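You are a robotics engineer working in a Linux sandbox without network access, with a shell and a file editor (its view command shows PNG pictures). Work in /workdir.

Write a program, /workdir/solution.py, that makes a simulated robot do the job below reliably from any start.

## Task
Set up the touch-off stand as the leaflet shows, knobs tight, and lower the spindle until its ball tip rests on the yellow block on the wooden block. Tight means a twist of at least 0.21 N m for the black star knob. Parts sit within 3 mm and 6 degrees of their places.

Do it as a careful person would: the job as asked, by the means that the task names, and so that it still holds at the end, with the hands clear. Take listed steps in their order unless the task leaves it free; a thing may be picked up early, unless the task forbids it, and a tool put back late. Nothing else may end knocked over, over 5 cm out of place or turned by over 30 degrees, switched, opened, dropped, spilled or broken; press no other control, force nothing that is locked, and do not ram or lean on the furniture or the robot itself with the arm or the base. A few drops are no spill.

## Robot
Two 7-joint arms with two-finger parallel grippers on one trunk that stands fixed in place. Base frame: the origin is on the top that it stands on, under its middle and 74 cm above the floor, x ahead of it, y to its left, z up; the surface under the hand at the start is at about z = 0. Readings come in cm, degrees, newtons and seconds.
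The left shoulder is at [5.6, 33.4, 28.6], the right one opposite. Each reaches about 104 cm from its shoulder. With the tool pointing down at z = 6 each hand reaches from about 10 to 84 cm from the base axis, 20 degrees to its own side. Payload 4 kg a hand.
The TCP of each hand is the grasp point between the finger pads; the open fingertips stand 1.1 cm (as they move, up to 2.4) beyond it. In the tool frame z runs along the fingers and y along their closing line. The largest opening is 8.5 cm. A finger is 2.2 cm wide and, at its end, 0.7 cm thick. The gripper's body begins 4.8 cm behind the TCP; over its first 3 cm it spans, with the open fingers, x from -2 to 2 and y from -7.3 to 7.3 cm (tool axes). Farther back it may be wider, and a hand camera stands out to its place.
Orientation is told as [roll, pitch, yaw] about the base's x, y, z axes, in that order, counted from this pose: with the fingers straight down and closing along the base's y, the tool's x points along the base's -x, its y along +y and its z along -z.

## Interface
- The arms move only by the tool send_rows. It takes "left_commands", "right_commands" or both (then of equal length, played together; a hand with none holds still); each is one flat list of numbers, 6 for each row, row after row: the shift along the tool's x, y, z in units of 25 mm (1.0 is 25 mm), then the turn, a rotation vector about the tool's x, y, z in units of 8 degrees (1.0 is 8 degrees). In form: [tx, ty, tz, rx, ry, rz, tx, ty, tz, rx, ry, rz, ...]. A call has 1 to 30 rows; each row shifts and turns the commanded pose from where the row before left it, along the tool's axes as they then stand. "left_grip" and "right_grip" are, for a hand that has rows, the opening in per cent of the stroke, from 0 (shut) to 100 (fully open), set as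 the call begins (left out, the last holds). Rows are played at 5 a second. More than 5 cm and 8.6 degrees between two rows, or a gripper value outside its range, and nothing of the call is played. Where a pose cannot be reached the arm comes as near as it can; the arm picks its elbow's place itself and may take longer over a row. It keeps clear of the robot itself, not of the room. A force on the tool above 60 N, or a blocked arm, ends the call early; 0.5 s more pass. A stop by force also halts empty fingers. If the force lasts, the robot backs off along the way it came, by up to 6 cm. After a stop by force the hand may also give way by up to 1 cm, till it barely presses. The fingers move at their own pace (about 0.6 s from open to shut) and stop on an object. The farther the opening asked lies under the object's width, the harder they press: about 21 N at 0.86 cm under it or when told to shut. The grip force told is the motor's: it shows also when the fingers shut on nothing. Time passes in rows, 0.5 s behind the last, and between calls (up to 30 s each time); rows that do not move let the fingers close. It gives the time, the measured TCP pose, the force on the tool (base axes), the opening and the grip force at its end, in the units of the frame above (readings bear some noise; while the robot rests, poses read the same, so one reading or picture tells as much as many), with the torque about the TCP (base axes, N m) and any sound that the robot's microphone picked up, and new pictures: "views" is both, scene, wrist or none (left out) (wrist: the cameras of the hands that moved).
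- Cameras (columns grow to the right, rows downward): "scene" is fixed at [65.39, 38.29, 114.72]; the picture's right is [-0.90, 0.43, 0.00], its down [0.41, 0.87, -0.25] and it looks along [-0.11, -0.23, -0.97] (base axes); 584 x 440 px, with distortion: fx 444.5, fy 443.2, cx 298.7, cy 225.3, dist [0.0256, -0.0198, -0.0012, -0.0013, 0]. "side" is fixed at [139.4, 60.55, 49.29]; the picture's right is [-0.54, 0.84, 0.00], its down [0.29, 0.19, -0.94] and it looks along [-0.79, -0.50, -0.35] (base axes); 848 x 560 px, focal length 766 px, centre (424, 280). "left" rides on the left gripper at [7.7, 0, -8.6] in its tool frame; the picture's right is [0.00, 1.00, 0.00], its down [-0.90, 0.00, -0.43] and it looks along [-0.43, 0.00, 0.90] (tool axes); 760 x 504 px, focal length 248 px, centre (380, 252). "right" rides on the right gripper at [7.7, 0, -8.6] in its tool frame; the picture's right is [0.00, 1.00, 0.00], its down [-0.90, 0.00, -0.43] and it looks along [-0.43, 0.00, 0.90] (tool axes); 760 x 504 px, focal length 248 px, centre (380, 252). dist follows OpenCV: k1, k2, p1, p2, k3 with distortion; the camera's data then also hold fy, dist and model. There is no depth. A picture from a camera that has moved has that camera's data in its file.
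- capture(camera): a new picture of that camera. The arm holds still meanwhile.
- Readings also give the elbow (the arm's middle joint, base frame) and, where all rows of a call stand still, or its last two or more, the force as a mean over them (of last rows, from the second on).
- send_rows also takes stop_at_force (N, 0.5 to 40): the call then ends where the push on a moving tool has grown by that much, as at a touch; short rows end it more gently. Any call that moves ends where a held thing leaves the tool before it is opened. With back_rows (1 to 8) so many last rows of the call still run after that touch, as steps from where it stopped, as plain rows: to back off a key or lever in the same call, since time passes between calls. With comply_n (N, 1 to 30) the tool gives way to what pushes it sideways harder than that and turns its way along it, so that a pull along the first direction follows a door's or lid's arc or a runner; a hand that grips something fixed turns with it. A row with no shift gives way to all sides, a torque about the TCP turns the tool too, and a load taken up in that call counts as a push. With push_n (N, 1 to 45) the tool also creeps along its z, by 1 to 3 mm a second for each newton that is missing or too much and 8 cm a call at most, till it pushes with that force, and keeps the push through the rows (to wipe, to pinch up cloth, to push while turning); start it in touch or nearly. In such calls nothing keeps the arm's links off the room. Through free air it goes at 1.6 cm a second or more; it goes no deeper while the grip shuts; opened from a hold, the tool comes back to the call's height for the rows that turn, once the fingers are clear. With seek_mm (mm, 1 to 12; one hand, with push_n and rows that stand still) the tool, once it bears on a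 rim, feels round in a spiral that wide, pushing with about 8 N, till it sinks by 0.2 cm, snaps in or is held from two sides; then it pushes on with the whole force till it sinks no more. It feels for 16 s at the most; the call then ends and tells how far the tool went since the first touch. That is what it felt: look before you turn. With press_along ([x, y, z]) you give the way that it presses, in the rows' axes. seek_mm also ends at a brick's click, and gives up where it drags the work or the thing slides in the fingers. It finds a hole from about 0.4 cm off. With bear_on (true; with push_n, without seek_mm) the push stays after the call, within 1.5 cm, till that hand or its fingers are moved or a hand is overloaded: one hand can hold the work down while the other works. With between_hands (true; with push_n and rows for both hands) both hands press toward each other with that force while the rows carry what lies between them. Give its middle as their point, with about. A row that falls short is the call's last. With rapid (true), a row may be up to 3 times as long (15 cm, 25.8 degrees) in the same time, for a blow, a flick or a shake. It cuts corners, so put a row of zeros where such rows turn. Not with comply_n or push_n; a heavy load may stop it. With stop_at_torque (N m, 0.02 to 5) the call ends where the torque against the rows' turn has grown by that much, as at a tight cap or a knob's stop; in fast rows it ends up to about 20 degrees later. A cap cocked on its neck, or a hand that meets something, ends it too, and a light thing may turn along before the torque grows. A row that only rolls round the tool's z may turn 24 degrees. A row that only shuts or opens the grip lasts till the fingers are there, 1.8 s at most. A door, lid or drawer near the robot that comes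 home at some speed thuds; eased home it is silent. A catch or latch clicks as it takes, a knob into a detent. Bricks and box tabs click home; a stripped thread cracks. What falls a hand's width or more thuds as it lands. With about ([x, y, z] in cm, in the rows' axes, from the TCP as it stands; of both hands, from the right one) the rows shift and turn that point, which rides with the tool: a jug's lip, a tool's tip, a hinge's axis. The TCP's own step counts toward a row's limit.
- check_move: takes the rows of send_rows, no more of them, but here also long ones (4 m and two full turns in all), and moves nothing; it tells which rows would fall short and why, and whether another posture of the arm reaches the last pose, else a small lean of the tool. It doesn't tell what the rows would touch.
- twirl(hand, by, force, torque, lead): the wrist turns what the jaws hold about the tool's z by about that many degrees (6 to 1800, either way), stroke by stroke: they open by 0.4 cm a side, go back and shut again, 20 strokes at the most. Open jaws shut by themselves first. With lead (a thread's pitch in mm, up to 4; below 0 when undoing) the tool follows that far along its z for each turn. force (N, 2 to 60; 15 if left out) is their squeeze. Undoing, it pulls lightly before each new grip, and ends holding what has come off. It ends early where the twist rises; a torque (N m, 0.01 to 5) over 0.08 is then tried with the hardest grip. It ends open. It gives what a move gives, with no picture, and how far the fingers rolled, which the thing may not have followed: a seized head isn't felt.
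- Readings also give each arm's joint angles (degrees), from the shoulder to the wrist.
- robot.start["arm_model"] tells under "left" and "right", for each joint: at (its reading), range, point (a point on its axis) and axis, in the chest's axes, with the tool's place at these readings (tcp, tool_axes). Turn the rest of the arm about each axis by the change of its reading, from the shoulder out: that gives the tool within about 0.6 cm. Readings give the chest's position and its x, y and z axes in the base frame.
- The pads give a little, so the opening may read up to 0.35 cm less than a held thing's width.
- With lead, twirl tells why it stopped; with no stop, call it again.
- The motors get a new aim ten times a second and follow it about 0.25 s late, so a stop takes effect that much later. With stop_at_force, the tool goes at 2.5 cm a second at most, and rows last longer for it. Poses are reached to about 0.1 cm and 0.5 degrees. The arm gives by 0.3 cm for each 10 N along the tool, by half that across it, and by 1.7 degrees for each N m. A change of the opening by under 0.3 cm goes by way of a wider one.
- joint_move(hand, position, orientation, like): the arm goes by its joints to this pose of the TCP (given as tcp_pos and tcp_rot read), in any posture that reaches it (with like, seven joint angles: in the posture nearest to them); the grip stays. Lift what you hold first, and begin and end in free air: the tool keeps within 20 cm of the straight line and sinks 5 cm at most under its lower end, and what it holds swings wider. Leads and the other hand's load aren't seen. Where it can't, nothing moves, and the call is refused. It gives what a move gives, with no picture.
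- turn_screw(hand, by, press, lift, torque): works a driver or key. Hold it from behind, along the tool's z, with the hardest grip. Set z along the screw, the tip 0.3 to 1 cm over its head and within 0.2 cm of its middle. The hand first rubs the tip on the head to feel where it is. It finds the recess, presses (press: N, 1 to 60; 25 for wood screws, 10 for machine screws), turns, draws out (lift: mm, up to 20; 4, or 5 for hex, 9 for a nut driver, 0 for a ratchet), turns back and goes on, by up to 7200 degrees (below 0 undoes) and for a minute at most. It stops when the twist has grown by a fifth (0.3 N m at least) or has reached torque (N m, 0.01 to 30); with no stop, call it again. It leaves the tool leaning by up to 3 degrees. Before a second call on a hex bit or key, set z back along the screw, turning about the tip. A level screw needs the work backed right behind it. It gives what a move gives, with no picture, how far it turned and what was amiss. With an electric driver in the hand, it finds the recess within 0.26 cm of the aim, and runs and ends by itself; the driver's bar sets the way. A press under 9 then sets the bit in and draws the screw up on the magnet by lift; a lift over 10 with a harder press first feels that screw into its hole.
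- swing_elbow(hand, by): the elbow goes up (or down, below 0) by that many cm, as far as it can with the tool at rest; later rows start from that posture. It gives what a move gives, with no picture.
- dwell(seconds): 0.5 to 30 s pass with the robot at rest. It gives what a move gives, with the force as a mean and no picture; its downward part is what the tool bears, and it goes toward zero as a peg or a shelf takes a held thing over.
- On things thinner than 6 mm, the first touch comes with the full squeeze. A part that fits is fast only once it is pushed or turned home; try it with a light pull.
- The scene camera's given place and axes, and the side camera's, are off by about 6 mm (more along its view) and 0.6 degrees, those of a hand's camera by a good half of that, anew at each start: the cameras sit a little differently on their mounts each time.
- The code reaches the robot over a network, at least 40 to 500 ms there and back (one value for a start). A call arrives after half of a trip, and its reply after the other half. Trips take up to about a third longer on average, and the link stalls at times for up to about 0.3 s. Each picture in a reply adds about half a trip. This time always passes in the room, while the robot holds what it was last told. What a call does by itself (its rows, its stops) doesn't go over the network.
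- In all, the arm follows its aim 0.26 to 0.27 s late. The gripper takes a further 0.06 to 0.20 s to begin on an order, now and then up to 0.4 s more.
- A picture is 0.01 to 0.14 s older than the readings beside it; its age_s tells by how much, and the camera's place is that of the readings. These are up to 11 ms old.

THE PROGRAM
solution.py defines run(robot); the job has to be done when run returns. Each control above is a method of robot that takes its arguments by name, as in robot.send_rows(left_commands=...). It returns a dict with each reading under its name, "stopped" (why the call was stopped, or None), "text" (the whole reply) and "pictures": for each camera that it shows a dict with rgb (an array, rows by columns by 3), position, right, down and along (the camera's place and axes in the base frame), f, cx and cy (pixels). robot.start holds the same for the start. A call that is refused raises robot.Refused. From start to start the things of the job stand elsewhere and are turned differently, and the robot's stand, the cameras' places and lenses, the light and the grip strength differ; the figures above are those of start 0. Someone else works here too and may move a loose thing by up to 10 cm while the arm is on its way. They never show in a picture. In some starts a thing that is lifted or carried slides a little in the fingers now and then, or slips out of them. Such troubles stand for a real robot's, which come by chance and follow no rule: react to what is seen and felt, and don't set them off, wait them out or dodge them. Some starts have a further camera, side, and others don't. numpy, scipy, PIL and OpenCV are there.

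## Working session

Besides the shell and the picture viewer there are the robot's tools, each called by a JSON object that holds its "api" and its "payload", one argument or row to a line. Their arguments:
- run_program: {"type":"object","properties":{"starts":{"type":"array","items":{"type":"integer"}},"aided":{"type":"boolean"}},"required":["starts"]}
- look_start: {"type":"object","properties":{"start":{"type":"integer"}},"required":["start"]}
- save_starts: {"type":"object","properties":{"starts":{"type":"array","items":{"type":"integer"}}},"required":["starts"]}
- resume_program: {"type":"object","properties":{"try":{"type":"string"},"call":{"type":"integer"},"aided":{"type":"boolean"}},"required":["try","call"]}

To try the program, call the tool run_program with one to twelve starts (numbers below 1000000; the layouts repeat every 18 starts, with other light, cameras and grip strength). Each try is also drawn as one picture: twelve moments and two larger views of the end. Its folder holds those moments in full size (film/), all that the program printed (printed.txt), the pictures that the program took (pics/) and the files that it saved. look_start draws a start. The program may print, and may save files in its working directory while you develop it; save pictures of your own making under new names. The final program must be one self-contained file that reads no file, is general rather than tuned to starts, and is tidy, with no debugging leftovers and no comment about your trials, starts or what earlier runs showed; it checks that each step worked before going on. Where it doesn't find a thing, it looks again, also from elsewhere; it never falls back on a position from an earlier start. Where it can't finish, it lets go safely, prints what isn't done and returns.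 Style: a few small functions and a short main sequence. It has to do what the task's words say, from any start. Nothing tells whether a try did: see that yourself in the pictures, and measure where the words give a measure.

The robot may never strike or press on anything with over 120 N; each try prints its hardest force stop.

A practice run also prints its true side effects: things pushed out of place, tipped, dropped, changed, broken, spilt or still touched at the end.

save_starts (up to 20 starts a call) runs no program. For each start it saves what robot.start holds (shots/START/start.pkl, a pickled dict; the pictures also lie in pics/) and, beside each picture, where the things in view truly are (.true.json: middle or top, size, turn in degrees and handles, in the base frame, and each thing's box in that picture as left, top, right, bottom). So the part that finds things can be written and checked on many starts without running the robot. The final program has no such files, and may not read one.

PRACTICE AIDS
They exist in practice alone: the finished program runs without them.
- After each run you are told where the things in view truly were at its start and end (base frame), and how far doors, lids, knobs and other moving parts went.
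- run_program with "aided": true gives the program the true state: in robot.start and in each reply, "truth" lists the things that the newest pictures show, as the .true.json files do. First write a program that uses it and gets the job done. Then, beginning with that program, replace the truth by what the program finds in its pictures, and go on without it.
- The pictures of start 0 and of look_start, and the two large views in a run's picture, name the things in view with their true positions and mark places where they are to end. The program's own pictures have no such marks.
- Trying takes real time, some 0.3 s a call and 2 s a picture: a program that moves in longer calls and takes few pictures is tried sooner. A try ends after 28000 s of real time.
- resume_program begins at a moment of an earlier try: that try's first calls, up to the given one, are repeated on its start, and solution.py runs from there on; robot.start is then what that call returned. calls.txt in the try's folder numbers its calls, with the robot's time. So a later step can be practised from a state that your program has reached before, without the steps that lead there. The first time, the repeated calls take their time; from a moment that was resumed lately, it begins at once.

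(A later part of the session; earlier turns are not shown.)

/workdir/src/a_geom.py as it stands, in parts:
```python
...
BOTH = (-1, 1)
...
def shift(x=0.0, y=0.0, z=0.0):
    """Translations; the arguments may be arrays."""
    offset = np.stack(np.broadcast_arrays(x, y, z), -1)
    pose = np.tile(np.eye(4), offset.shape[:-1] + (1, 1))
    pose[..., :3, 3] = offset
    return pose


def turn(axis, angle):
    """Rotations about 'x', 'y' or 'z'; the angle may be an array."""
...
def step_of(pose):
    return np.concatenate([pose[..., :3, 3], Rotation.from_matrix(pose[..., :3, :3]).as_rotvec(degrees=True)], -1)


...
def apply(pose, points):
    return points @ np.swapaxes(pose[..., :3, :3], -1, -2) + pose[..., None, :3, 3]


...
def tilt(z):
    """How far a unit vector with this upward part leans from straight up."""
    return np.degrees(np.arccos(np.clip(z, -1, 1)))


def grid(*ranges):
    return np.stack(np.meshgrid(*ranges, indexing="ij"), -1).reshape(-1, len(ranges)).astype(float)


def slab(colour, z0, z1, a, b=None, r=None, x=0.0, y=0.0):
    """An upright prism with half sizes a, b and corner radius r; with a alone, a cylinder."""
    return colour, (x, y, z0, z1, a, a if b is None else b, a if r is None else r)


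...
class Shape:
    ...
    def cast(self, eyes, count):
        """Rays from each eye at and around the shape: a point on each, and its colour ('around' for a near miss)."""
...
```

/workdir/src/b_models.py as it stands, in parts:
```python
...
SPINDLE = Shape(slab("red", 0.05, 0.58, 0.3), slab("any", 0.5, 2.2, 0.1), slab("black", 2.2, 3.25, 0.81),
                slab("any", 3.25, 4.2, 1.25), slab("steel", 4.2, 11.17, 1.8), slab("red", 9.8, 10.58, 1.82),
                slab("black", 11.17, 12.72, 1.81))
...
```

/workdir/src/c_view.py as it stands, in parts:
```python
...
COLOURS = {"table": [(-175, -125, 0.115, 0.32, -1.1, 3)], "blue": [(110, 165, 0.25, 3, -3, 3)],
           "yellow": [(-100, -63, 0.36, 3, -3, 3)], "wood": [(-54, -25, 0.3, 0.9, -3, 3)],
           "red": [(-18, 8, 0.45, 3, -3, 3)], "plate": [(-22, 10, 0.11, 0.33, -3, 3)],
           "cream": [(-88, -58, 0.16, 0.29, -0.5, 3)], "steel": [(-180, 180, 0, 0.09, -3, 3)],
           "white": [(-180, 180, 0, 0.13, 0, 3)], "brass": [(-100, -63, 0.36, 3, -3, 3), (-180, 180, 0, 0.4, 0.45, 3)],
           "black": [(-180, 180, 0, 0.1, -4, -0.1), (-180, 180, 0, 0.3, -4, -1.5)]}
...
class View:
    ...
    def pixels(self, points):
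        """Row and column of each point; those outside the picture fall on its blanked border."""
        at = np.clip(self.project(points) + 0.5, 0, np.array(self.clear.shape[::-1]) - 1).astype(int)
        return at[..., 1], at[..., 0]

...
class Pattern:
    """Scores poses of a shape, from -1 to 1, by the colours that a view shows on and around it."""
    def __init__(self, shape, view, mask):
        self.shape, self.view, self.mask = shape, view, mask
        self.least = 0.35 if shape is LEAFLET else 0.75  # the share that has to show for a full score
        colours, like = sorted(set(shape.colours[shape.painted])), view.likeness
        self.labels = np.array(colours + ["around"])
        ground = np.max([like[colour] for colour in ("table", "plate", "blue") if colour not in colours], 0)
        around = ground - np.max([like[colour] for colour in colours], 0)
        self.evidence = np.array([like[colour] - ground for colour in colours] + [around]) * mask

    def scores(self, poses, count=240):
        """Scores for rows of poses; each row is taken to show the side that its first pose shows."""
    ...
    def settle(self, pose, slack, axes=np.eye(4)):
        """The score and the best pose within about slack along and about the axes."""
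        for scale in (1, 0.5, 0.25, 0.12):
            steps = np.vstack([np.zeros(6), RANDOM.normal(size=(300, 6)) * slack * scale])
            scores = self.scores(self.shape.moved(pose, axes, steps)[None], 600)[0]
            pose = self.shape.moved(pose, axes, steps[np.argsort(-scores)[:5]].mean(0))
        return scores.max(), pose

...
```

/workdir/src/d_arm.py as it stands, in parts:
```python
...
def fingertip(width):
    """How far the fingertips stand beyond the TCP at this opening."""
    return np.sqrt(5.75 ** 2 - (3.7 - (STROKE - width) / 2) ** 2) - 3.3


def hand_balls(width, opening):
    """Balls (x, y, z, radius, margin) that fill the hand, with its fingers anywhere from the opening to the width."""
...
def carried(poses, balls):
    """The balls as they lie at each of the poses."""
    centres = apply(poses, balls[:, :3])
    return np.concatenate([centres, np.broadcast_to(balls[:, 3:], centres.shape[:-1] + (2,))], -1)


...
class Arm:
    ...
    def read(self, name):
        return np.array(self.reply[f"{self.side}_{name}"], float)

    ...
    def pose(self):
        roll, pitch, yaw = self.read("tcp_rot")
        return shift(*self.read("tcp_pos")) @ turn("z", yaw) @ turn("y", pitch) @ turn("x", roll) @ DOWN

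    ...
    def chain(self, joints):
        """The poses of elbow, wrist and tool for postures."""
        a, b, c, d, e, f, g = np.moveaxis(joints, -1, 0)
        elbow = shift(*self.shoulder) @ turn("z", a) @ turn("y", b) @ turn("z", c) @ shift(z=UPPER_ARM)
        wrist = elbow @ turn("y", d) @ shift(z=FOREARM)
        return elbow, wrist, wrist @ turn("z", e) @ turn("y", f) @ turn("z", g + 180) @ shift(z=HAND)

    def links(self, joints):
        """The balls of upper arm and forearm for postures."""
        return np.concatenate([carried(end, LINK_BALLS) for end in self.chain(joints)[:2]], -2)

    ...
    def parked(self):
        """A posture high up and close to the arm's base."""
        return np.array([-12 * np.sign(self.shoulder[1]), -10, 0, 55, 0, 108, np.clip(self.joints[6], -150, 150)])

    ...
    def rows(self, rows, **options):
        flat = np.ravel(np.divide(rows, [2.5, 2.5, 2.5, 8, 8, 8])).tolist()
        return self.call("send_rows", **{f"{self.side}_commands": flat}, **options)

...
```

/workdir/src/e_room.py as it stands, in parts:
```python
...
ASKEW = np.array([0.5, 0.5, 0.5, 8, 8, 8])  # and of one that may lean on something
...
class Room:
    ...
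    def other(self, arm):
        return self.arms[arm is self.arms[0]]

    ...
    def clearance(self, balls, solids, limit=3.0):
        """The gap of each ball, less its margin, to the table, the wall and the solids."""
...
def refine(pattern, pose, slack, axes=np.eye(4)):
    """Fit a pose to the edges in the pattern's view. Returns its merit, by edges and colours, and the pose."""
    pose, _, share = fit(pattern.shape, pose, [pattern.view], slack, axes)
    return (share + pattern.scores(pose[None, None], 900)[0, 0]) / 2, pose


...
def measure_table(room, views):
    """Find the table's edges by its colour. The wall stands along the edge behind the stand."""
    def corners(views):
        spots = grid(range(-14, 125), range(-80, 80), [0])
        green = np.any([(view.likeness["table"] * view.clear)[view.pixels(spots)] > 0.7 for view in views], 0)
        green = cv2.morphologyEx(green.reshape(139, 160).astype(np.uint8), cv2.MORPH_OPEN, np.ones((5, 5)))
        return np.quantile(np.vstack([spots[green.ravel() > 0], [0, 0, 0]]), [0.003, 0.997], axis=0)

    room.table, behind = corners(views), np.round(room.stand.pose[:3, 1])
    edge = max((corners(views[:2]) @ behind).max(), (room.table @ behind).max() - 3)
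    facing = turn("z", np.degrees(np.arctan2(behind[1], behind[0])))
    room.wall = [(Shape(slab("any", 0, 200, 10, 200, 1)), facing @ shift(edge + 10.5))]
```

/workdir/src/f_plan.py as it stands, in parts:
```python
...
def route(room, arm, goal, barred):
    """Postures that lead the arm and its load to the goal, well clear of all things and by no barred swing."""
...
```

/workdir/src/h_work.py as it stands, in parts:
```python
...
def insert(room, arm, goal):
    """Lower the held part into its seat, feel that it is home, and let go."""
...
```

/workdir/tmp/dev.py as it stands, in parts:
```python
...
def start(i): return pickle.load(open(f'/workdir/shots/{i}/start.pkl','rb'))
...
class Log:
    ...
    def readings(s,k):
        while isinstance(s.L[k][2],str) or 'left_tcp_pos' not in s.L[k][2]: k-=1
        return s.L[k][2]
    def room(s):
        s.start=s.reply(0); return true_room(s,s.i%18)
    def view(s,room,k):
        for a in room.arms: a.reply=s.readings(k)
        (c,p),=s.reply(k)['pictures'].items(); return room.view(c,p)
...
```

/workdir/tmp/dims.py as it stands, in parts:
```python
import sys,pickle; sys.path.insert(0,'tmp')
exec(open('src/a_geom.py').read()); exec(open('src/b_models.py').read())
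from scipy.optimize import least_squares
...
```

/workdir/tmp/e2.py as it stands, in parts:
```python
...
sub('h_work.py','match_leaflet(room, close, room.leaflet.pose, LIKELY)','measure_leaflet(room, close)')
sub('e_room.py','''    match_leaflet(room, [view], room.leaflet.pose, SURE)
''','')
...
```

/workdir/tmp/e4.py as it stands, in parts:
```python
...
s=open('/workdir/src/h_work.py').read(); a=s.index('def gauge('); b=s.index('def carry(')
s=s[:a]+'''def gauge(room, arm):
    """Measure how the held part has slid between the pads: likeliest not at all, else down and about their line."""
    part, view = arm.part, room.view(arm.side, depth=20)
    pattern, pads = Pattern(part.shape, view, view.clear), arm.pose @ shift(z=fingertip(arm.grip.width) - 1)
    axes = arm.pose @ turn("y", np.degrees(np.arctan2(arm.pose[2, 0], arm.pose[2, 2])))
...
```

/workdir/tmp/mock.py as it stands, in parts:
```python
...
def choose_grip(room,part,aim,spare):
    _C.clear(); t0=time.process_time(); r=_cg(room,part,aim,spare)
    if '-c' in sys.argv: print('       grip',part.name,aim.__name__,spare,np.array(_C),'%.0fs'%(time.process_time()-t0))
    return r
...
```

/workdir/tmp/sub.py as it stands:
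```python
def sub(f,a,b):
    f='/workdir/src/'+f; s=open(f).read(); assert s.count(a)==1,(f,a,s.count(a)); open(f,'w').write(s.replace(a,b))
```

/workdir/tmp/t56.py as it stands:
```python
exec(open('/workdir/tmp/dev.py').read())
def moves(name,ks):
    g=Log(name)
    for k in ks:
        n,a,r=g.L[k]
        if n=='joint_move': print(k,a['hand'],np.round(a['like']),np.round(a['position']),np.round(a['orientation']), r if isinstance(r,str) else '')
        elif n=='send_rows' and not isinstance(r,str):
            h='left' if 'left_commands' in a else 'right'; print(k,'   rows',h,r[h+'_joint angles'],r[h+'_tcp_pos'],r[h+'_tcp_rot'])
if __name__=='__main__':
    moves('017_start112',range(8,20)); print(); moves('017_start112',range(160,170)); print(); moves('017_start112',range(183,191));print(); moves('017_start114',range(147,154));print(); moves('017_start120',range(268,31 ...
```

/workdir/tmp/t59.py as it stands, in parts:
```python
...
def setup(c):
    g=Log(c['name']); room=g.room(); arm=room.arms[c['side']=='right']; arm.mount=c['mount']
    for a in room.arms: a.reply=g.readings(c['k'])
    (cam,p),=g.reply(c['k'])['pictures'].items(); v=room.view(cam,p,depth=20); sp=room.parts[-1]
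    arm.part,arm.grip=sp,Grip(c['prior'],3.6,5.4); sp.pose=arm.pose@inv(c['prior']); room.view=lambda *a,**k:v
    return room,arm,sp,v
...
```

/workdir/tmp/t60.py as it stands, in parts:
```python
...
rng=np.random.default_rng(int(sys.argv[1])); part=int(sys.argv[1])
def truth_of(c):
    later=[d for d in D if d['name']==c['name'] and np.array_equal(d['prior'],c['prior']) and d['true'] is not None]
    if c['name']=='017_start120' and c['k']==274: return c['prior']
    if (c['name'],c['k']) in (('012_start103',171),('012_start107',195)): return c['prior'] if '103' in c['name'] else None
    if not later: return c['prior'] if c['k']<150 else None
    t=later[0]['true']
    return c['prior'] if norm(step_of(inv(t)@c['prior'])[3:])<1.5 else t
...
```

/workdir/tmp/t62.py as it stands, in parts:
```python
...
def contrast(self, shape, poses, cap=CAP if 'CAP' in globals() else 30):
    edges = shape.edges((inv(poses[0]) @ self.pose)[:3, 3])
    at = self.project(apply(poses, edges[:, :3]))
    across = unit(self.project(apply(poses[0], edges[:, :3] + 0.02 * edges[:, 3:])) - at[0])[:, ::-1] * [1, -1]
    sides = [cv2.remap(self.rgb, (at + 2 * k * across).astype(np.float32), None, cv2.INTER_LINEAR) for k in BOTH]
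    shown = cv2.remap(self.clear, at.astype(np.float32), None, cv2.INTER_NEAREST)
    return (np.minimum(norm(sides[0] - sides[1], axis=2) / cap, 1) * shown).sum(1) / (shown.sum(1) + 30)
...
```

View /workdir/tmp/a.png

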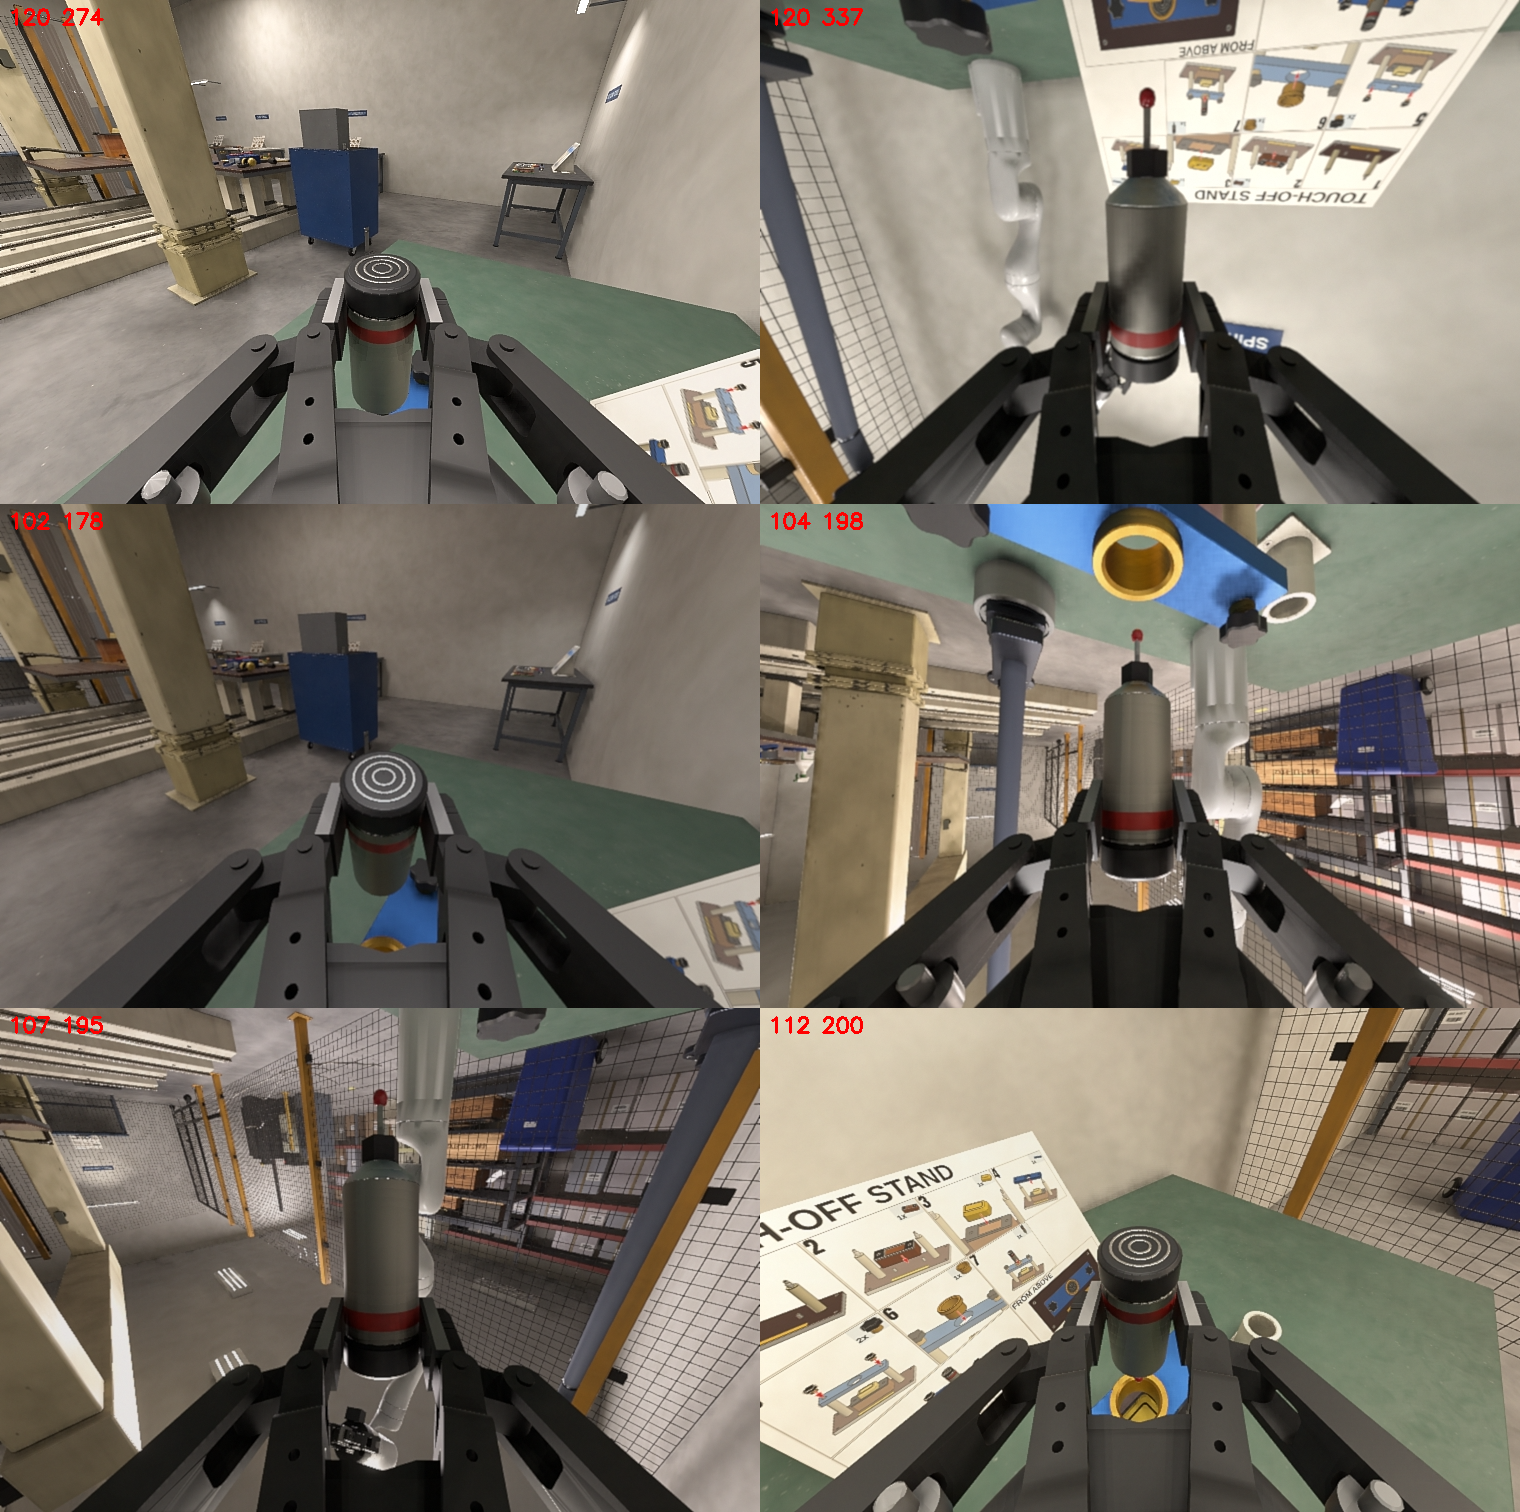

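```bash
cd /workdir; export OMP_NUM_THREADS=1 OPENBLAS_NUM_THREADS=1; cat > tmp/t63.py <<'P'
exec(open('/workdir/tmp/t56.py').read().split("if __name__")[0])
for name,k in (('017_start114',149),('017_start112',185)):
    g=Log(name); room=g.room(); moves(name,range(k-4,k+5))
    print([l for l in open(g.dir+'/printed.txt') if 'stock' in l or 'leaflet' in l])
    for a in room.arms: a.reply=g.readings(k); a.calibrated=True
    for p in room.parts[:-1]: p.pose=room.stand.pose@p.seat; p.seated=True
    arm=room.arms[0]; print(arm.joints,arm.parked(),room.arms[1].joints)
    balls=hand_balls(arm.opening,arm.opening); other=room.other(arm)
    solids = room.solids(arm.part) + arm.solids(arm.joints)[:1] + other.solids(other.joints)
    def gap_of(joints):
        every = np.concatenate([carried(arm.chain(joints)[2], balls), arm.links(joints) - [0, 0, 0, 0, 1]], 1)
        return np.minimum(room.clearance(every, solids).min(1), every[:, :len(balls), 2].min(1) - 5)
    print(gap_of(np.array([arm.joints,arm.parked()])))
    print([len(route(room,arm,arm.parked(),[])) for _ in range(6)])
    plan=choose_grip(room,room.parts[-1],seat,1.8); print(plan[0].side,plan[2])
P
python3 tmp/t63.py
```

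```text
145    rows right [22.8, 48.9, 1.7, 54.5, -3.7, 82.9, -20.7] [60.06, -9.47, 18.15] [0.0, -6.7, -179.8]
146    rows right [22.8, 49.8, 1.5, 57.4, -3.6, 79.1, -20.1] [59.9, -9.49, 15.62] [0.0, -6.8, -179.3]
147    rows right [22.8, 49.9, 1.5, 57.4, -3.6, 79.1, -20.2] [59.92, -9.46, 15.61] [0.0, -6.8, -179.3]
148    rows right [22.7, 47.1, 1.6, 48.2, -3.6, 91.0, -20.7] [59.88, -9.53, 23.58] [0.0, -6.7, -179.3]
150 right [ 12. -10.  -0.  55.  -0. 108. -21.] [ 34. -27.  65.] [-10.  25. 169.] 
151 right [  39.   68.   -0.   36.   34.   69. -111.] [74.  2. 11.] [-17.  29. 114.] 
152    rows right [39.7, 67.7, 2.5, 35.7, 31.5, 68.8, -110.0] [74.05, 1.57, 11.31] [-17.1, 28.9, 114.1]
['  [21 t48/57] leaflet [53.   17.26 13.47] -1.1 []\n', "  [21 t48/75] stock [[-8.0, -43.0, 0.0], [118.0, 43.0, 0.0]] [('wood', [52.5, -22.2, 2.0]), ('yell', [38.4, -21.3, 1.2]), ('brid', [23.0, -23.6, 0.8]), ('firs', [63.6, -22.0, 1.1]), ('seco', [73.1, -22.1, 1.1]), ('bush', [40.7, -5.8, 1.5]), ('spin', [76.7, -1.5, 1.8]), ('leaf', [53.0, 18.1, 11.7])]\n"]
[-11.3  -9.9  -0.2  54.9  -0.1 108.2 -38.5] [-12.  -10.    0.   55.    0.  108.  -38.5] [22.7 47.1 -1.6 48.2  3.6 91.  20.7]
[2.08 1.98]
[1, 1, 1, 1, 1, 1]
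left [-17.28  56.75   0.    59.85 -27.95  42.97  56.95]
181    rows left [51.2, 38.0, 6.1, 89.8, 40.0, 25.0, -65.2] [58.64, -9.19, 18.02] [-0.3, 37.8, 165.1]
182    rows left [52.3, 39.7, 8.6, 91.9, 41.2, 20.4, -67.6] [58.64, -9.08, 15.72] [0.5, 37.8, 165.1]
183    rows left [51.5, 39.7, 7.7, 91.5, 40.7, 21.1, -66.8] [58.65, -9.05, 15.7] [0.5, 37.4, 165.2]
184    rows left [46.9, 33.5, 0.4, 86.0, 35.2, 32.2, -57.1] [58.69, -9.02, 23.58] [0.6, 37.4, 165.2]
186 left [ 25.  21.  -4.  75.  12. 104. -29.] [41. 21. 36.] [ -19.  -11. -178.] 
187 left [ 12. -10.   0.  55.   0. 108. -57.] [34. 27. 65.] [  23.   14. -132.] 
188 right [-10.  69.  -0.  27. -21.  88. -32.] [ 75. -34.  12.] [-16. -14. 138.] 
189    rows right [-10.2, 68.7, 0.3, 27.6, -21.0, 87.7, -32.1] [75.35, -34.27, 11.47] [-15.5, -14.5, 138.0]
['  [21 t49/62] leaflet [55.27 19.03 13.47] 17.7 []\n', "  [21 t49/84] stock [[-8.431000000000001, -44.0, 0.0], [124.0, 43.0, 0.0]] [('wood', [31.0, -11.8, 2.0]), ('yell', [24.7, 5.3, 1.2]), ('brid', [38.1, -28.1, 0.8]), ('firs', [65.7, -20.2, 1.1]), ('seco', [96.3, -2.7, 1.1]), ('bush', [93.8, 4.7, 1.5]), ('spin', [73.5, -31.5, 1.8]), ('leaf', [55.0, 19.8, 11.7])]\n"]
[-46.9  33.5   0.4  86.   35.2  32.2 -57.1] [-12.  -10.    0.   55.    0.  108.  -57.1] [ 14.3 -10.   -1.6  55.   -0.7 108.   27.9]
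[3.   1.98]
[1, 1, 1, 1, 1, 1]
right [-10.24  68.45   0.    28.24  20.76  87.41  32.08]
```

```bash
cd /workdir; export OMP_NUM_THREADS=1 OPENBLAS_NUM_THREADS=1; cat >> tmp/t63.py <<'P'
    if plan[0] is arm:
        goal=plan[2]; print('routes',[len(route(room,arm,goal,[])) for _ in range(4)])
        J=np.linspace(arm.joints,goal,15); print(gap_of(J)); print(arm.chain(J)[2][:,:3,3])
        every = np.concatenate([carried(arm.chain(J)[2], balls), arm.links(J) - [0, 0, 0, 0, 1]], 1)
        c=room.clearance(every,solids); print(c.argmin(1),len(balls)); print(every[np.arange(15),c.argmin(1)])
        print(room.leaflet.pose[:3,3],room.wall[0][1][:3,3])
    room.wall=[(room.wall[0][0],shift(y=.5)@room.wall[0][1])]
    print([len(route(room,arm,arm.parked(),[])) for _ in range(6)])
P
python3 tmp/t63.py | tail -n +9
```

```text
[-11.3  -9.9  -0.2  54.9  -0.1 108.2 -38.5] [-12.  -10.    0.   55.    0.  108.  -38.5] [22.7 47.1 -1.6 48.2  3.6 91.  20.7]
[2.08 1.98]
[1, 1, 1, 1, 1, 1]
left [-17.28  56.75   0.    59.85 -27.95  42.97  56.95]
routes [1, 1, 1, 1]
[2.08 2.73 3.   3.   3.   3.   3.   3.   3.   3.   2.44 2.3  2.57 3.   3.  ]
[[34.36 27.16 64.63]
 [39.11 24.88 62.92]
 [43.65 22.55 60.8 ]
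 [47.95 20.18 58.28]
 [51.98 17.81 55.4 ]
 [55.73 15.49 52.17]
 [59.18 13.23 48.61]
 [62.33 11.07 44.74]
 [65.17  9.04 40.58]
 [67.67  7.17 36.16]
 [69.84  5.49 31.49]
 [71.66  4.03 26.59]
 [73.11  2.81 21.49]
 [74.19  1.87 16.2 ]
 [74.87  1.21 10.76]]
[76 76  0  0  0  0  0  0  0  0 14 14 14  0  0] 76
[[-1.09 34.42 70.02  6.    0.5 ]
 [ 2.31 33.77 70.48  6.    0.5 ]
 [44.01 18.38 60.28  0.35  0.1 ]
 [47.78 16.01 57.69  0.35  0.1 ]
 [51.31 13.71 54.75  0.35  0.1 ]
 [54.61 11.49 51.47  0.35  0.1 ]
 [57.65  9.38 47.86  0.35  0.1 ]
 [60.43  7.4  43.94  0.35  0.1 ]
 [62.93  5.57 39.72  0.35  0.1 ]
 [65.16  3.92 35.23  0.35  0.1 ]
 [65.94  2.46 35.36  1.2   0.3 ]
 [67.43  1.28 30.33  1.2   0.3 ]
 [68.59  0.33 25.07  1.2   0.3 ]
 [70.96 -0.47 14.83  0.35  0.1 ]
 [71.55 -0.88  9.25  0.35  0.1 ]]
[52.96 15.22 13.47] [ 0. 53.  0.]
[1, 1, 1, 1, 1, 1]
181    rows left [51.2, 38.0, 6.1, 89.8, 40.0, 25.0, -65.2] [58.64, -9.19, 18.02] [-0.3, 37.8, 165.1]
182    rows left [52.3, 39.7, 8.6, 91.9, 41.2, 20.4, -67.6] [58.64, -9.08, 15.72] [0.5, 37.8, 165.1]
183    rows left [51.5, 39.7, 7.7, 91.5, 40.7, 21.1, -66.8] [58.65, -9.05, 15.7] [0.5, 37.4, 165.2]
184    rows left [46.9, 33.5, 0.4, 86.0, 35.2, 32.2, -57.1] [58.69, -9.02, 23.58] [0.6, 37.4, 165.2]
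186 left [ 25.  21.  -4.  75.  12. 104. -29.] [41. 21. 36.] [ -19.  -11. -178.] 
187 left [ 12. -10.   0.  55.   0. 108. -57.] [34. 27. 65.] [  23.   14. -132.] 
188 right [-10.  69.  -0.  27. -21.  88. -32.] [ 75. -34.  12.] [-16. -14. 138.] 
189    rows right [-10.2, 68.7, 0.3, 27.6, -21.0, 87.7, -32.1] [75.35, -34.27, 11.47] [-15.5, -14.5, 138.0]
['  [21 t49/62] leaflet [55.27 19.03 13.47] 17.7 []\n', "  [21 t49/84] stock [[-8.431000000000001, -44.0, 0.0], [124.0, 43.0, 0.0]] [('wood', [31.0, -11.8, 2.0]), ('yell', [24.7, 5.3, 1.2]), ('brid', [38.1, -28.1, 0.8]), ('firs', [65.7, -20.2, 1.1]), ('seco', [96.3, -2.7, 1.1]), ('bush', [93.8, 4.7, 1.5]), ('spin', [73.5, -31.5, 1.8]), ('leaf', [55.0, 19.8, 11.7])]\n"]
[-46.9  33.5   0.4  86.   35.2  32.2 -57.1] [-12.  -10.    0.   55.    0.  108.  -57.1] [ 14.3 -10.   -1.6  55.   -0.7 108.   27.9]
[3.   1.98]
[1, 1, 1, 1, 1, 1]
right [-10.24  68.45   0.    28.24  20.76  87.41  32.08]
[1, 1, 1, 1, 1, 1]
```

```bash
cd /workdir; export OMP_NUM_THREADS=1 OPENBLAS_NUM_THREADS=1; cat > tmp/t64.py <<'P'
exec(open('/workdir/tmp/dev.py').read())
for i in range(100,124):
    g=Log(('012' if i<112 else '017')+f'_start{i}'); room=g.room(); true=room.wall[0][1][:3,3].copy()
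    views=[room.view(c,g.start['pictures'][c]) for c in room.cameras]; measure_table(room,views)
    print(i,i%18,len(views),room.table[:,:2].ravel(),norm(room.wall[0][1][:3,3])-10.5,norm(true)-10.5, sum('finds no way' in l for l in open(g.dir+'/printed.txt')))
P
python3 tmp/t64.py
```

```text
100 10 4 [-14. -44. 120.  42.] 41.0 42.5 0
101 11 4 [ -6. -80.  79.  57.] 78.0 78.0 0
102 12 4 [-14. -43. 122.  44.] 41.0 42.5 1
103 13 4 [ -7. -62.  78.  79.] 78.0 78.0 0
104 14 4 [ -8. -74.  78.  65.] 78.0 78.0 0
105 15 4 [ -9. -65.  78.  75.] 78.0 78.0 0
106 16 4 [-10. -43. 123.  43.] 43.0 42.5 0
107 17 4 [-14. -44. 112.  43.] 41.0 42.5 0
108 0 4 [-14. -43. 121.  42.] 42.0 42.5 0
109 1 4 [-14.  -42.  117.2  43. ] 41.772 42.5 0
110 2 4 [-14. -44. 120.  44.] 45.0 42.5 0
111 3 4 [ -8. -44. 124.  43.] 43.0 42.5 0
112 4 4 [ -8.43 -44.   124.    43.  ] 40.0 42.5 9
113 5 4 [-14. -44. 120.  43.] 40.0 42.5 7
114 6 4 [ -8. -43. 118.  43.] 40.0 42.5 4
115 7 4 [-14. -43. 123.  44.] 41.0 42.5 0
116 8 4 [ -8. -42. 124.  43.] 42.0 42.5 0
117 9 4 [ -7.   -65.99  79.    76.  ] 79.0 78.0 0
118 10 4 [-14. -43. 118.  43.] 44.0 42.5 0
119 11 4 [ -6.   -80.    78.39  55.  ] 78.0 78.0 0
120 12 4 [-14. -44. 121.  43.] 42.0 42.5 10
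121 13 4 [ -8. -61.  78.  79.] 78.0 78.0 0
122 14 4 [ -9. -75.  78.  69.] 78.0 78.0 0
123 15 4 [ -9. -64.  78.  76.] 79.0 78.0 0
```

```bash
cd /workdir; export OMP_NUM_THREADS=1 OPENBLAS_NUM_THREADS=1; cat tmp/sub.py; python3 - <<'P'
import sys; sys.path.insert(0,'tmp')
from sub import sub
sub('e_room.py','''    edge = max((corners(views[:2]) @ behind).max(), (room.table @ behind).max() - 3)
''','''    edge = max(*corners(views[:2]) @ behind, *room.table @ behind - 3, *(arm.shoulder @ behind + 9 for arm in room.arms))
''')
P
cat > tmp/t65.py <<'P'
exec(open('/workdir/tmp/t62.py').read().split("out=[]\nfor")[0])
def colours(v,P):
    pts,col=SPINDLE.cast((inv(P)@v.pose)[None,:3,3],1500); at=v.pixels(apply(P,pts[0])); col=col[0]; ok=v.clear[at]>0
    def mean(lbl,ev):
        m=(col==lbl)&ok; return ev[at][m].sum()/(m.sum()+3)
    L=v.likeness
    return [mean('red',L['red']),mean('black',L['black']),mean('steel',L['red']),mean('black',L['red']),mean('around',L['red']),mean('steel',np.maximum(L['steel'],0)),mean('black',L['table']),mean('around',L['table'])]
out=[]
for c in D[part::2]:
    T=truth_of(c)
    if T is None: continue
    room,arm,sp,v=setup(c); pads=arm.pose@shift(z=fingertip(3.6)-1); pat=Pattern(SPINDLE,v,v.clear); true=arm.pose@inv(T)
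    axes = arm.pose @ turn("y", np.degrees(np.arctan2(arm.pose[2, 0], arm.pose[2, 2])))
    for rep in range(3):
        ang=0 if rep==0 else rng.uniform(3,30)*rng.choice(BOTH); d=0 if rep==0 else rng.uniform(0,1); dirn=axes@turn('y',rng.normal()*50)
        prior=pads@turn('y',ang)@inv(pads)@shift(*d*dirn[:3,2])@true
        def rec(kind,m,P):
            col=pat.scores(P[None,None],900)[0,0]; e=inv(true)@P; s=step_of(inv(pads)@P@inv(prior)@pads)
            return (kind,norm(apply(e,np.array([[0,0,4.2]]))[0,:2]),tilt(e[2,2]),norm(s[[0,2]]),abs(s[4]),2*m-col,col,contrast(v,SPINDLE,P[None])[0],*colours(v,P),abs(e[2,3]))
        m,_=refine(pat,prior,np.r_[ASKEW[:5]/50,.3]); rows=[rec(0,m,prior)]
        for kind,(angle,aside,down) in enumerate([(0,0,.3),(0,.3,.3)]):
            slack=np.array([aside,.05,down,.3,4,.3]); rows.append(rec(kind+1,*refine(pat,prior,slack,axes)))
        slides=grid(np.linspace(-1.2,1.2,17),[0],np.linspace(-1.2,1.2,17)); slides=slides[np.argsort(norm(slides,axis=1))][:225]
        poses=pads@shift(*slides.T)@turn('y',range(-45,46,3))[:,None]@inv(pads)@prior
        sc=np.array([contrast(v,SPINDLE,row) for row in poses])
        for a in np.argsort(-sc.max(1))[:10]:
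            rows.append(rec(3,*refine(pat,poses[a,sc[a].argmax()],np.array([.2,.05,.2,.3,3,.3]),axes)))
        for angle in range(-45,46,15):
            guess,slack=pads@turn('y',angle)@inv(pads)@prior,np.array([.5,.05,.5,.3,4,.3])
            for st in (guess,pat.settle(guess,2*slack,axes)[1]): rows.append(rec(4,*refine(pat,st,slack,axes)))
        out.append((c['name'],c['k'],rep,ang,d,np.array(rows)))
pickle.dump(out,open(f'/workdir/tmp/candb{part}.pkl','wb'))
P
(time python3 tmp/t65.py 0) & python3 tmp/t65.py 1; wait
```

```text
def sub(f,a,b):
    f='/workdir/src/'+f; s=open(f).read(); assert s.count(a)==1,(f,a,s.count(a)); open(f,'w').write(s.replace(a,b))
real	1m58.064s
user	1m56.883s
sys	0m0.136s
```

```bash
cd /workdir; export OMP_NUM_THREADS=1 OPENBLAS_NUM_THREADS=1; cat > tmp/t66.py <<'P'
import pickle,numpy as np
from scipy.optimize import minimize
np.set_printoptions(precision=2,suppress=True,linewidth=170)
C=sum((pickle.load(open(f'/workdir/tmp/candb{k}.pkl','rb')) for k in (0,1)),[])
names='slide turn edge col contrast red black steelred blackred aroundred steel blackgreen aroundgreen'.split()
def feats(R,use): return np.c_[R[:,0]>0,R[:,0]>1,R[:,0]>2,R[:,[3+names.index(n) for n in use]]]
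def fine(R): return (R[:,1]<.2)&(R[:,2]<2.5)&(R[:,-1]<.3)
def gross(R): return (R[:,1]>.7)|(R[:,2]>8)|(R[:,-1]>.8)
def train(use,kinds):
    data=[(feats(R,use),np.exp(-(R[:,1]/.25)**2/2-(R[:,2]/3)**2/2-(R[:,-1]/.3)**2/2)+1e-4/(1+R[:,1]+R[:,2]/10),6 if rep==0 else 1,R,rep) for n,k,rep,a,d,R0 in C for R in [R0[np.isin(R0[:,0],kinds)]]]
    def loss(w):
        t=0
        for F,y,wt,_,_ in data:
            s=F@w; p=np.exp(s-s.max()); t-=wt*np.log((p*y).sum()/p.sum()+1e-9)
        return t+.01*w@w
    w=minimize(loss,np.zeros(3+len(use))).x; out=[]
    for slid in (0,1):
        E=np.array([R[(F@w).argmax()] for F,y,wt,R,rep in data if (rep>0)==slid]); out.append(f'fine {fine(E).mean():.2f} gross {gross(E).mean():.2f}')
    print(kinds,*out,dict(zip(['k1','k2','wide']+use,(w/abs(w[3:]).max()).round(3).tolist())),sep=' | ')
if __name__=='__main__':
  for kinds in ((0,1,2,3),(0,1,2,4),(0,1,2,3,4)):
    print('possible',np.mean([fine(R[np.isin(R[:,0],kinds)]).any() for n,k,rep,a,d,R in C if rep]))
    for use in (['edge','col'],['edge','col','turn'],['edge','red','turn'],['edge','red','black','turn'],['edge','contrast','red','turn'],['edge','contrast','red','steelred','turn'],names): train(use,kinds)
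P
python3 tmp/t66.py
```

```text
possible 0.826530612244898
(0, 1, 2, 3) | fine 0.98 gross 0.00 | fine 0.52 gross 0.22 | {'k1': 0.037, 'k2': -0.296, 'wide': 0.062, 'edge': 1.0, 'col': 0.003}
(0, 1, 2, 3) | fine 0.98 gross 0.00 | fine 0.54 gross 0.22 | {'k1': 0.024, 'k2': -0.263, 'wide': 0.07, 'edge': 1.0, 'col': 0.035, 'turn': -0.003}
(0, 1, 2, 3) | fine 0.98 gross 0.00 | fine 0.62 gross 0.10 | {'k1': -0.275, 'k2': -0.291, 'wide': 0.082, 'edge': 1.0, 'red': 0.824, 'turn': 0.002}
(0, 1, 2, 3) | fine 0.98 gross 0.00 | fine 0.62 gross 0.09 | {'k1': -0.316, 'k2': -0.283, 'wide': 0.079, 'edge': 1.0, 'red': 0.796, 'black': 0.641, 'turn': 0.002}
(0, 1, 2, 3) | fine 0.98 gross 0.00 | fine 0.65 gross 0.11 | {'k1': -0.287, 'k2': -0.323, 'wide': 0.067, 'edge': 1.0, 'contrast': 0.229, 'red': 0.914, 'turn': 0.002}
(0, 1, 2, 3) | fine 0.98 gross 0.00 | fine 0.65 gross 0.11 | {'k1': -0.29, 'k2': -0.323, 'wide': 0.067, 'edge': 1.0, 'contrast': 0.228, 'red': 0.909, 'steelred': -0.166, 'turn': 0.002}
(0, 1, 2, 3) | fine 1.00 gross 0.00 | fine 0.63 gross 0.08 | {'k1': -0.492, 'k2': -0.088, 'wide': 0.071, 'slide': -0.136, 'turn': 0.007, 'edge': 0.214, 'col': 0.874, 'contrast': 0.72, 'red': 1.0, 'black': 0.528, 'steelred': -0.313, 'blackred': 0.013, 'aroundred': -0.061, 'steel': -0.098, 'blackgreen': -0.07, 'aroundgreen': -0.547}
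possible 0.5306122448979592
(0, 1, 2, 4) | fine 0.96 gross 0.00 | fine 0.43 gross 0.30 | {'k1': 0.118, 'k2': -0.302, 'wide': 0.136, 'edge': 1.0, 'col': -0.024}
(0, 1, 2, 4) | fine 0.96 gross 0.00 | fine 0.43 gross 0.30 | {'k1': 0.129, 'k2': -0.3, 'wide': 0.139, 'edge': 1.0, 'col': -0.029, 'turn': -0.0}
(0, 1, 2, 4) | fine 0.98 gross 0.00 | fine 0.44 gross 0.31 | {'k1': -0.346, 'k2': -0.253, 'wide': 0.197, 'edge': 1.0, 'red': 0.422, 'turn': 0.002}
(0, 1, 2, 4) | fine 0.98 gross 0.00 | fine 0.42 gross 0.31 | {'k1': -0.382, 'k2': -0.263, 'wide': 0.209, 'edge': 1.0, 'red': 0.452, 'black': 0.669, 'turn': 0.003}
(0, 1, 2, 4) | fine 0.98 gross 0.00 | fine 0.46 gross 0.29 | {'k1': -0.468, 'k2': -0.25, 'wide': 0.238, 'edge': 0.807, 'contrast': 1.0, 'red': 0.378, 'turn': 0.001}
(0, 1, 2, 4) | fine 0.98 gross 0.00 | fine 0.46 gross 0.29 | {'k1': -0.508, 'k2': -0.263, 'wide': 0.254, 'edge': 0.859, 'contrast': 1.0, 'red': 0.414, 'steelred': -0.346, 'turn': 0.002}
(0, 1, 2, 4) | fine 0.98 gross 0.00 | fine 0.48 gross 0.26 | {'k1': -0.429, 'k2': -0.13, 'wide': 0.22, 'slide': -0.152, 'turn': 0.002, 'edge': 0.394, 'col': 0.472, 'contrast': 1.0, 'red': 0.21, 'black': 0.527, 'steelred': -0.076, 'blackred': -0.499, 'aroundred': -0.483, 'steel': 0.055, 'blackgreen': -0.053, 'aroundgreen': -0.451}
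possible 0.8571428571428571
(0, 1, 2, 3, 4) | fine 0.98 gross 0.00 | fine 0.55 gross 0.21 | {'k1': 0.034, 'k2': -0.297, 'wide': 0.047, 'edge': 1.0, 'col': -0.016}
(0, 1, 2, 3, 4) | fine 0.98 gross 0.00 | fine 0.56 gross 0.19 | {'k1': 0.027, 'k2': -0.271, 'wide': 0.055, 'edge': 1.0, 'col': 0.023, 'turn': -0.002}
(0, 1, 2, 3, 4) | fine 0.98 gross 0.00 | fine 0.65 gross 0.08 | {'k1': -0.281, 'k2': -0.276, 'wide': 0.05, 'edge': 1.0, 'red': 0.742, 'turn': 0.002}
(0, 1, 2, 3, 4) | fine 0.98 gross 0.00 | fine 0.66 gross 0.10 | {'k1': -0.312, 'k2': -0.274, 'wide': 0.051, 'edge': 1.0, 'red': 0.706, 'black': 0.571, 'turn': 0.002}
(0, 1, 2, 3, 4) | fine 0.98 gross 0.00 | fine 0.64 gross 0.09 | {'k1': -0.297, 'k2': -0.31, 'wide': 0.034, 'edge': 1.0, 'contrast': 0.221, 'red': 0.831, 'turn': 0.002}
(0, 1, 2, 3, 4) | fine 0.98 gross 0.00 | fine 0.64 gross 0.09 | {'k1': -0.303, 'k2': -0.31, 'wide': 0.035, 'edge': 1.0, 'contrast': 0.21, 'red': 0.839, 'steelred': -0.236, 'turn': 0.002}
(0, 1, 2, 3, 4) | fine 0.98 gross 0.00 | fine 0.67 gross 0.07 | {'k1': -0.352, 'k2': -0.33, 'wide': 0.021, 'slide': -0.097, 'turn': 0.006, 'edge': 1.0, 'col': 0.699, 'contrast': 0.322, 'red': 0.822, 'black': 0.496, 'steelred': -0.266, 'blackred': 0.053, 'aroundred': -0.069, 'steel': -0.05, 'blackgreen': -0.154, 'aroundgreen': -0.401}
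```

```bash
cd /workdir; export OMP_NUM_THREADS=1 OPENBLAS_NUM_THREADS=1; python3 - <<'P'
import sys; sys.path.insert(0,'tmp')
from sub import sub
sub('b_models.py','slab("steel", 4.2, 11.17, 1.8)','slab("mirror", 4.2, 11.17, 1.8)')
sub('c_view.py','colours, like = sorted(set(shape.colours[shape.painted])), view.likeness','colours, like = sorted(set(shape.colours) & set(COLOURS)), view.likeness')
P
sed -i "s/mean('steel',/mean('mirror',/g" tmp/t65.py; cat tmp/sr.py
(time python3 tmp/t65.py 0) & python3 tmp/t65.py 1; wait; python3 tmp/t66.py
```

```text
import sys
src=open('/workdir/tmp/dev.py').read()
if '-old' in sys.argv: src=src.replace('/workdir/src/','/workdir/tmp/bak/src_012a/')
exec(src)
from multiprocessing import Pool
def one(i):
    r=Still(i); room=Room(r); t0=time.process_time()
    try: views=find_stand(room,r.start['pictures'])
    except Exception as e: return f'{i} STAND FAIL {e!r}',0,0
    se=norm((room.stand.pose-stand_pose(i))[:2,3]); find(room,room.parts,views); T=truth(i); out=[]; ok=bad=0
    for p in room.parts:
        if p.pose is None: out.append(p.name+' -'); continue
        t=min([t for t in T if SHAPES[key(t)] is p.shape],key=lambda t:norm(p.middle()-t['centre'])); e=norm(p.middle()-t['centre'])
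        if e>3: out.append(f'{p.name} WRONG {p.middle()}'); bad+=1
        else:
            ok+=1
            if abs(tilt(p.pose[2,2])-t['tilt'])>30: out.append(f'{p.name} rest {tilt(p.pose[2,2]):.0f}/{t["tilt"]}')
    return f'{i} stand {se:.1f} cpu {time.process_time()-t0:.0f} '+'; '.join(out),ok,bad
if __name__=='__main__':
    with Pool(2) as P: out=P.map(one,STARTS,1)
    for o in out: print(o[0])
    print(sum(o[1] for o in out),sum(o[2] for o in out),7*len(out))
possible 0.826530612244898
(0, 1, 2, 3) | fine 0.96 gross 0.02 | fine 0.56 gross 0.17 | {'k1': -0.211, 'k2': -0.295, 'wide': 0.085, 'edge': 1.0, 'col': 0.951}
(0, 1, 2, 3) | fine 0.98 gross 0.00 | fine 0.58 gross 0.17 | {'k1': -0.208, 'k2': -0.283, 'wide': 0.093, 'edge': 1.0, 'col': 0.92, 'turn': -0.001}
(0, 1, 2, 3) | fine 0.98 gross 0.00 | fine 0.62 gross 0.10 | {'k1': -0.274, 'k2': -0.292, 'wide': 0.082, 'edge': 1.0, 'red': 0.83, 'turn': 0.002}
(0, 1, 2, 3) | fine 0.98 gross 0.00 | fine 0.62 gross 0.09 | {'k1': -0.316, 'k2': -0.284, 'wide': 0.079, 'edge': 1.0, 'red': 0.803, 'black': 0.642, 'turn': 0.002}
(0, 1, 2, 3) | fine 0.98 gross 0.00 | fine 0.65 gross 0.10 | {'k1': -0.287, 'k2': -0.325, 'wide': 0.067, 'edge': 1.0, 'contrast': 0.232, 'red': 0.92, 'turn': 0.002}
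(0, 1, 2, 3) | fine 0.98 gross 0.00 | fine 0.65 gross 0.11 | {'k1': -0.289, 'k2': -0.325, 'wide': 0.067, 'edge': 1.0, 'contrast': 0.23, 'red': 0.916, 'steelred': -0.167, 'turn': 0.002}
(0, 1, 2, 3) | fine 1.00 gross 0.00 | fine 0.60 gross 0.09 | {'k1': -0.492, 'k2': -0.091, 'wide': 0.074, 'slide': -0.14, 'turn': 0.007, 'edge': 0.228, 'col': 1.0, 'contrast': 0.692, 'red': 0.915, 'black': 0.35, 'steelred': -0.249, 'blackred': 0.013, 'aroundred': -0.051, 'steel': -0.06, 'blackgreen': -0.004, 'aroundgreen': -0.539}
possible 0.6326530612244898
(0, 1, 2, 4) | fine 0.94 gross 0.00 | fine 0.50 gross 0.32 | {'k1': -0.214, 'k2': -0.294, 'wide': 0.154, 'edge': 1.0, 'col': 0.509}
(0, 1, 2, 4) | fine 0.96 gross 0.00 | fine 0.50 gross 0.32 | {'k1': -0.218, 'k2': -0.297, 'wide': 0.15, 'edge': 1.0, 'col': 0.506, 'turn': 0.001}
(0, 1, 2, 4) | fine 0.98 gross 0.00 | fine 0.52 gross 0.21 | {'k1': -0.32, 'k2': -0.264, 'wide': 0.108, 'edge': 1.0, 'red': 0.819, 'turn': 0.003}
(0, 1, 2, 4) | fine 1.00 gross 0.00 | fine 0.53 gross 0.19 | {'k1': -0.34, 'k2': -0.268, 'wide': 0.102, 'edge': 1.0, 'red': 0.811, 'black': 0.515, 'turn': 0.003}
(0, 1, 2, 4) | fine 0.96 gross 0.00 | fine 0.53 gross 0.19 | {'k1': -0.373, 'k2': -0.332, 'wide': 0.115, 'edge': 1.0, 'contrast': 0.446, 'red': 0.934, 'turn': 0.003}
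(0, 1, 2, 4) | fine 0.98 gross 0.00 | fine 0.53 gross 0.19 | {'k1': -0.384, 'k2': -0.335, 'wide': 0.118, 'edge': 1.0, 'contrast': 0.393, 'red': 0.95, 'steelred': -0.768, 'turn': 0.003}
(0, 1, 2, 4) | fine 1.00 gross 0.00 | fine 0.50 gross 0.16 | {'k1': -0.55, 'k2': -0.081, 'wide': 0.143, 'slide': -0.189, 'turn': 0.005, 'edge': 0.194, 'col': 0.538, 'contrast': 0.869, 'red': 1.0, 'black': 0.277, 'steelred': -0.533, 'blackred': -0.016, 'aroundred': -0.068, 'steel': 0.175, 'blackgreen': -0.33, 'aroundgreen': -0.843}
possible 0.8571428571428571
(0, 1, 2, 3, 4) | fine 0.98 gross 0.00 | fine 0.53 gross 0.27 | {'k1': -0.191, 'k2': -0.293, 'wide': 0.061, 'edge': 1.0, 'col': 0.648}
(0, 1, 2, 3, 4) | fine 0.98 gross 0.00 | fine 0.56 gross 0.24 | {'k1': -0.186, 'k2': -0.276, 'wide': 0.07, 'edge': 1.0, 'col': 0.631, 'turn': -0.002}
(0, 1, 2, 3, 4) | fine 0.98 gross 0.00 | fine 0.63 gross 0.10 | {'k1': -0.271, 'k2': -0.278, 'wide': 0.047, 'edge': 1.0, 'red': 0.751, 'turn': 0.002}
(0, 1, 2, 3, 4) | fine 0.98 gross 0.00 | fine 0.66 gross 0.10 | {'k1': -0.301, 'k2': -0.269, 'wide': 0.044, 'edge': 1.0, 'red': 0.712, 'black': 0.511, 'turn': 0.002}
(0, 1, 2, 3, 4) | fine 0.98 gross 0.00 | fine 0.66 gross 0.10 | {'k1': -0.285, 'k2': -0.321, 'wide': 0.032, 'edge': 1.0, 'contrast': 0.267, 'red': 0.859, 'turn': 0.002}
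(0, 1, 2, 3, 4) | fine 0.98 gross 0.00 | fine 0.66 gross 0.10 | {'k1': -0.288, 'k2': -0.322, 'wide': 0.033, 'edge': 1.0, 'contrast': 0.261, 'red': 0.857, 'steelred': -0.219, 'turn': 0.002}
(0, 1, 2, 3, 4) | fine 0.98 gross 0.00 | fine 0.65 gross 0.07 | {'k1': -0.342, 'k2': -0.327, 'wide': 0.018, 'slide': -0.107, 'turn': 0.006, 'edge': 1.0, 'col': 0.669, 'contrast': 0.338, 'red': 0.715, 'black': 0.289, 'steelred': -0.19, 'blackred': 0.059, 'aroundred': -0.053, 'steel': 0.067, 'blackgreen': -0.001, 'aroundgreen': -0.343}
real	1m55.421s
user	1m54.332s
sys	0m0.140s
```

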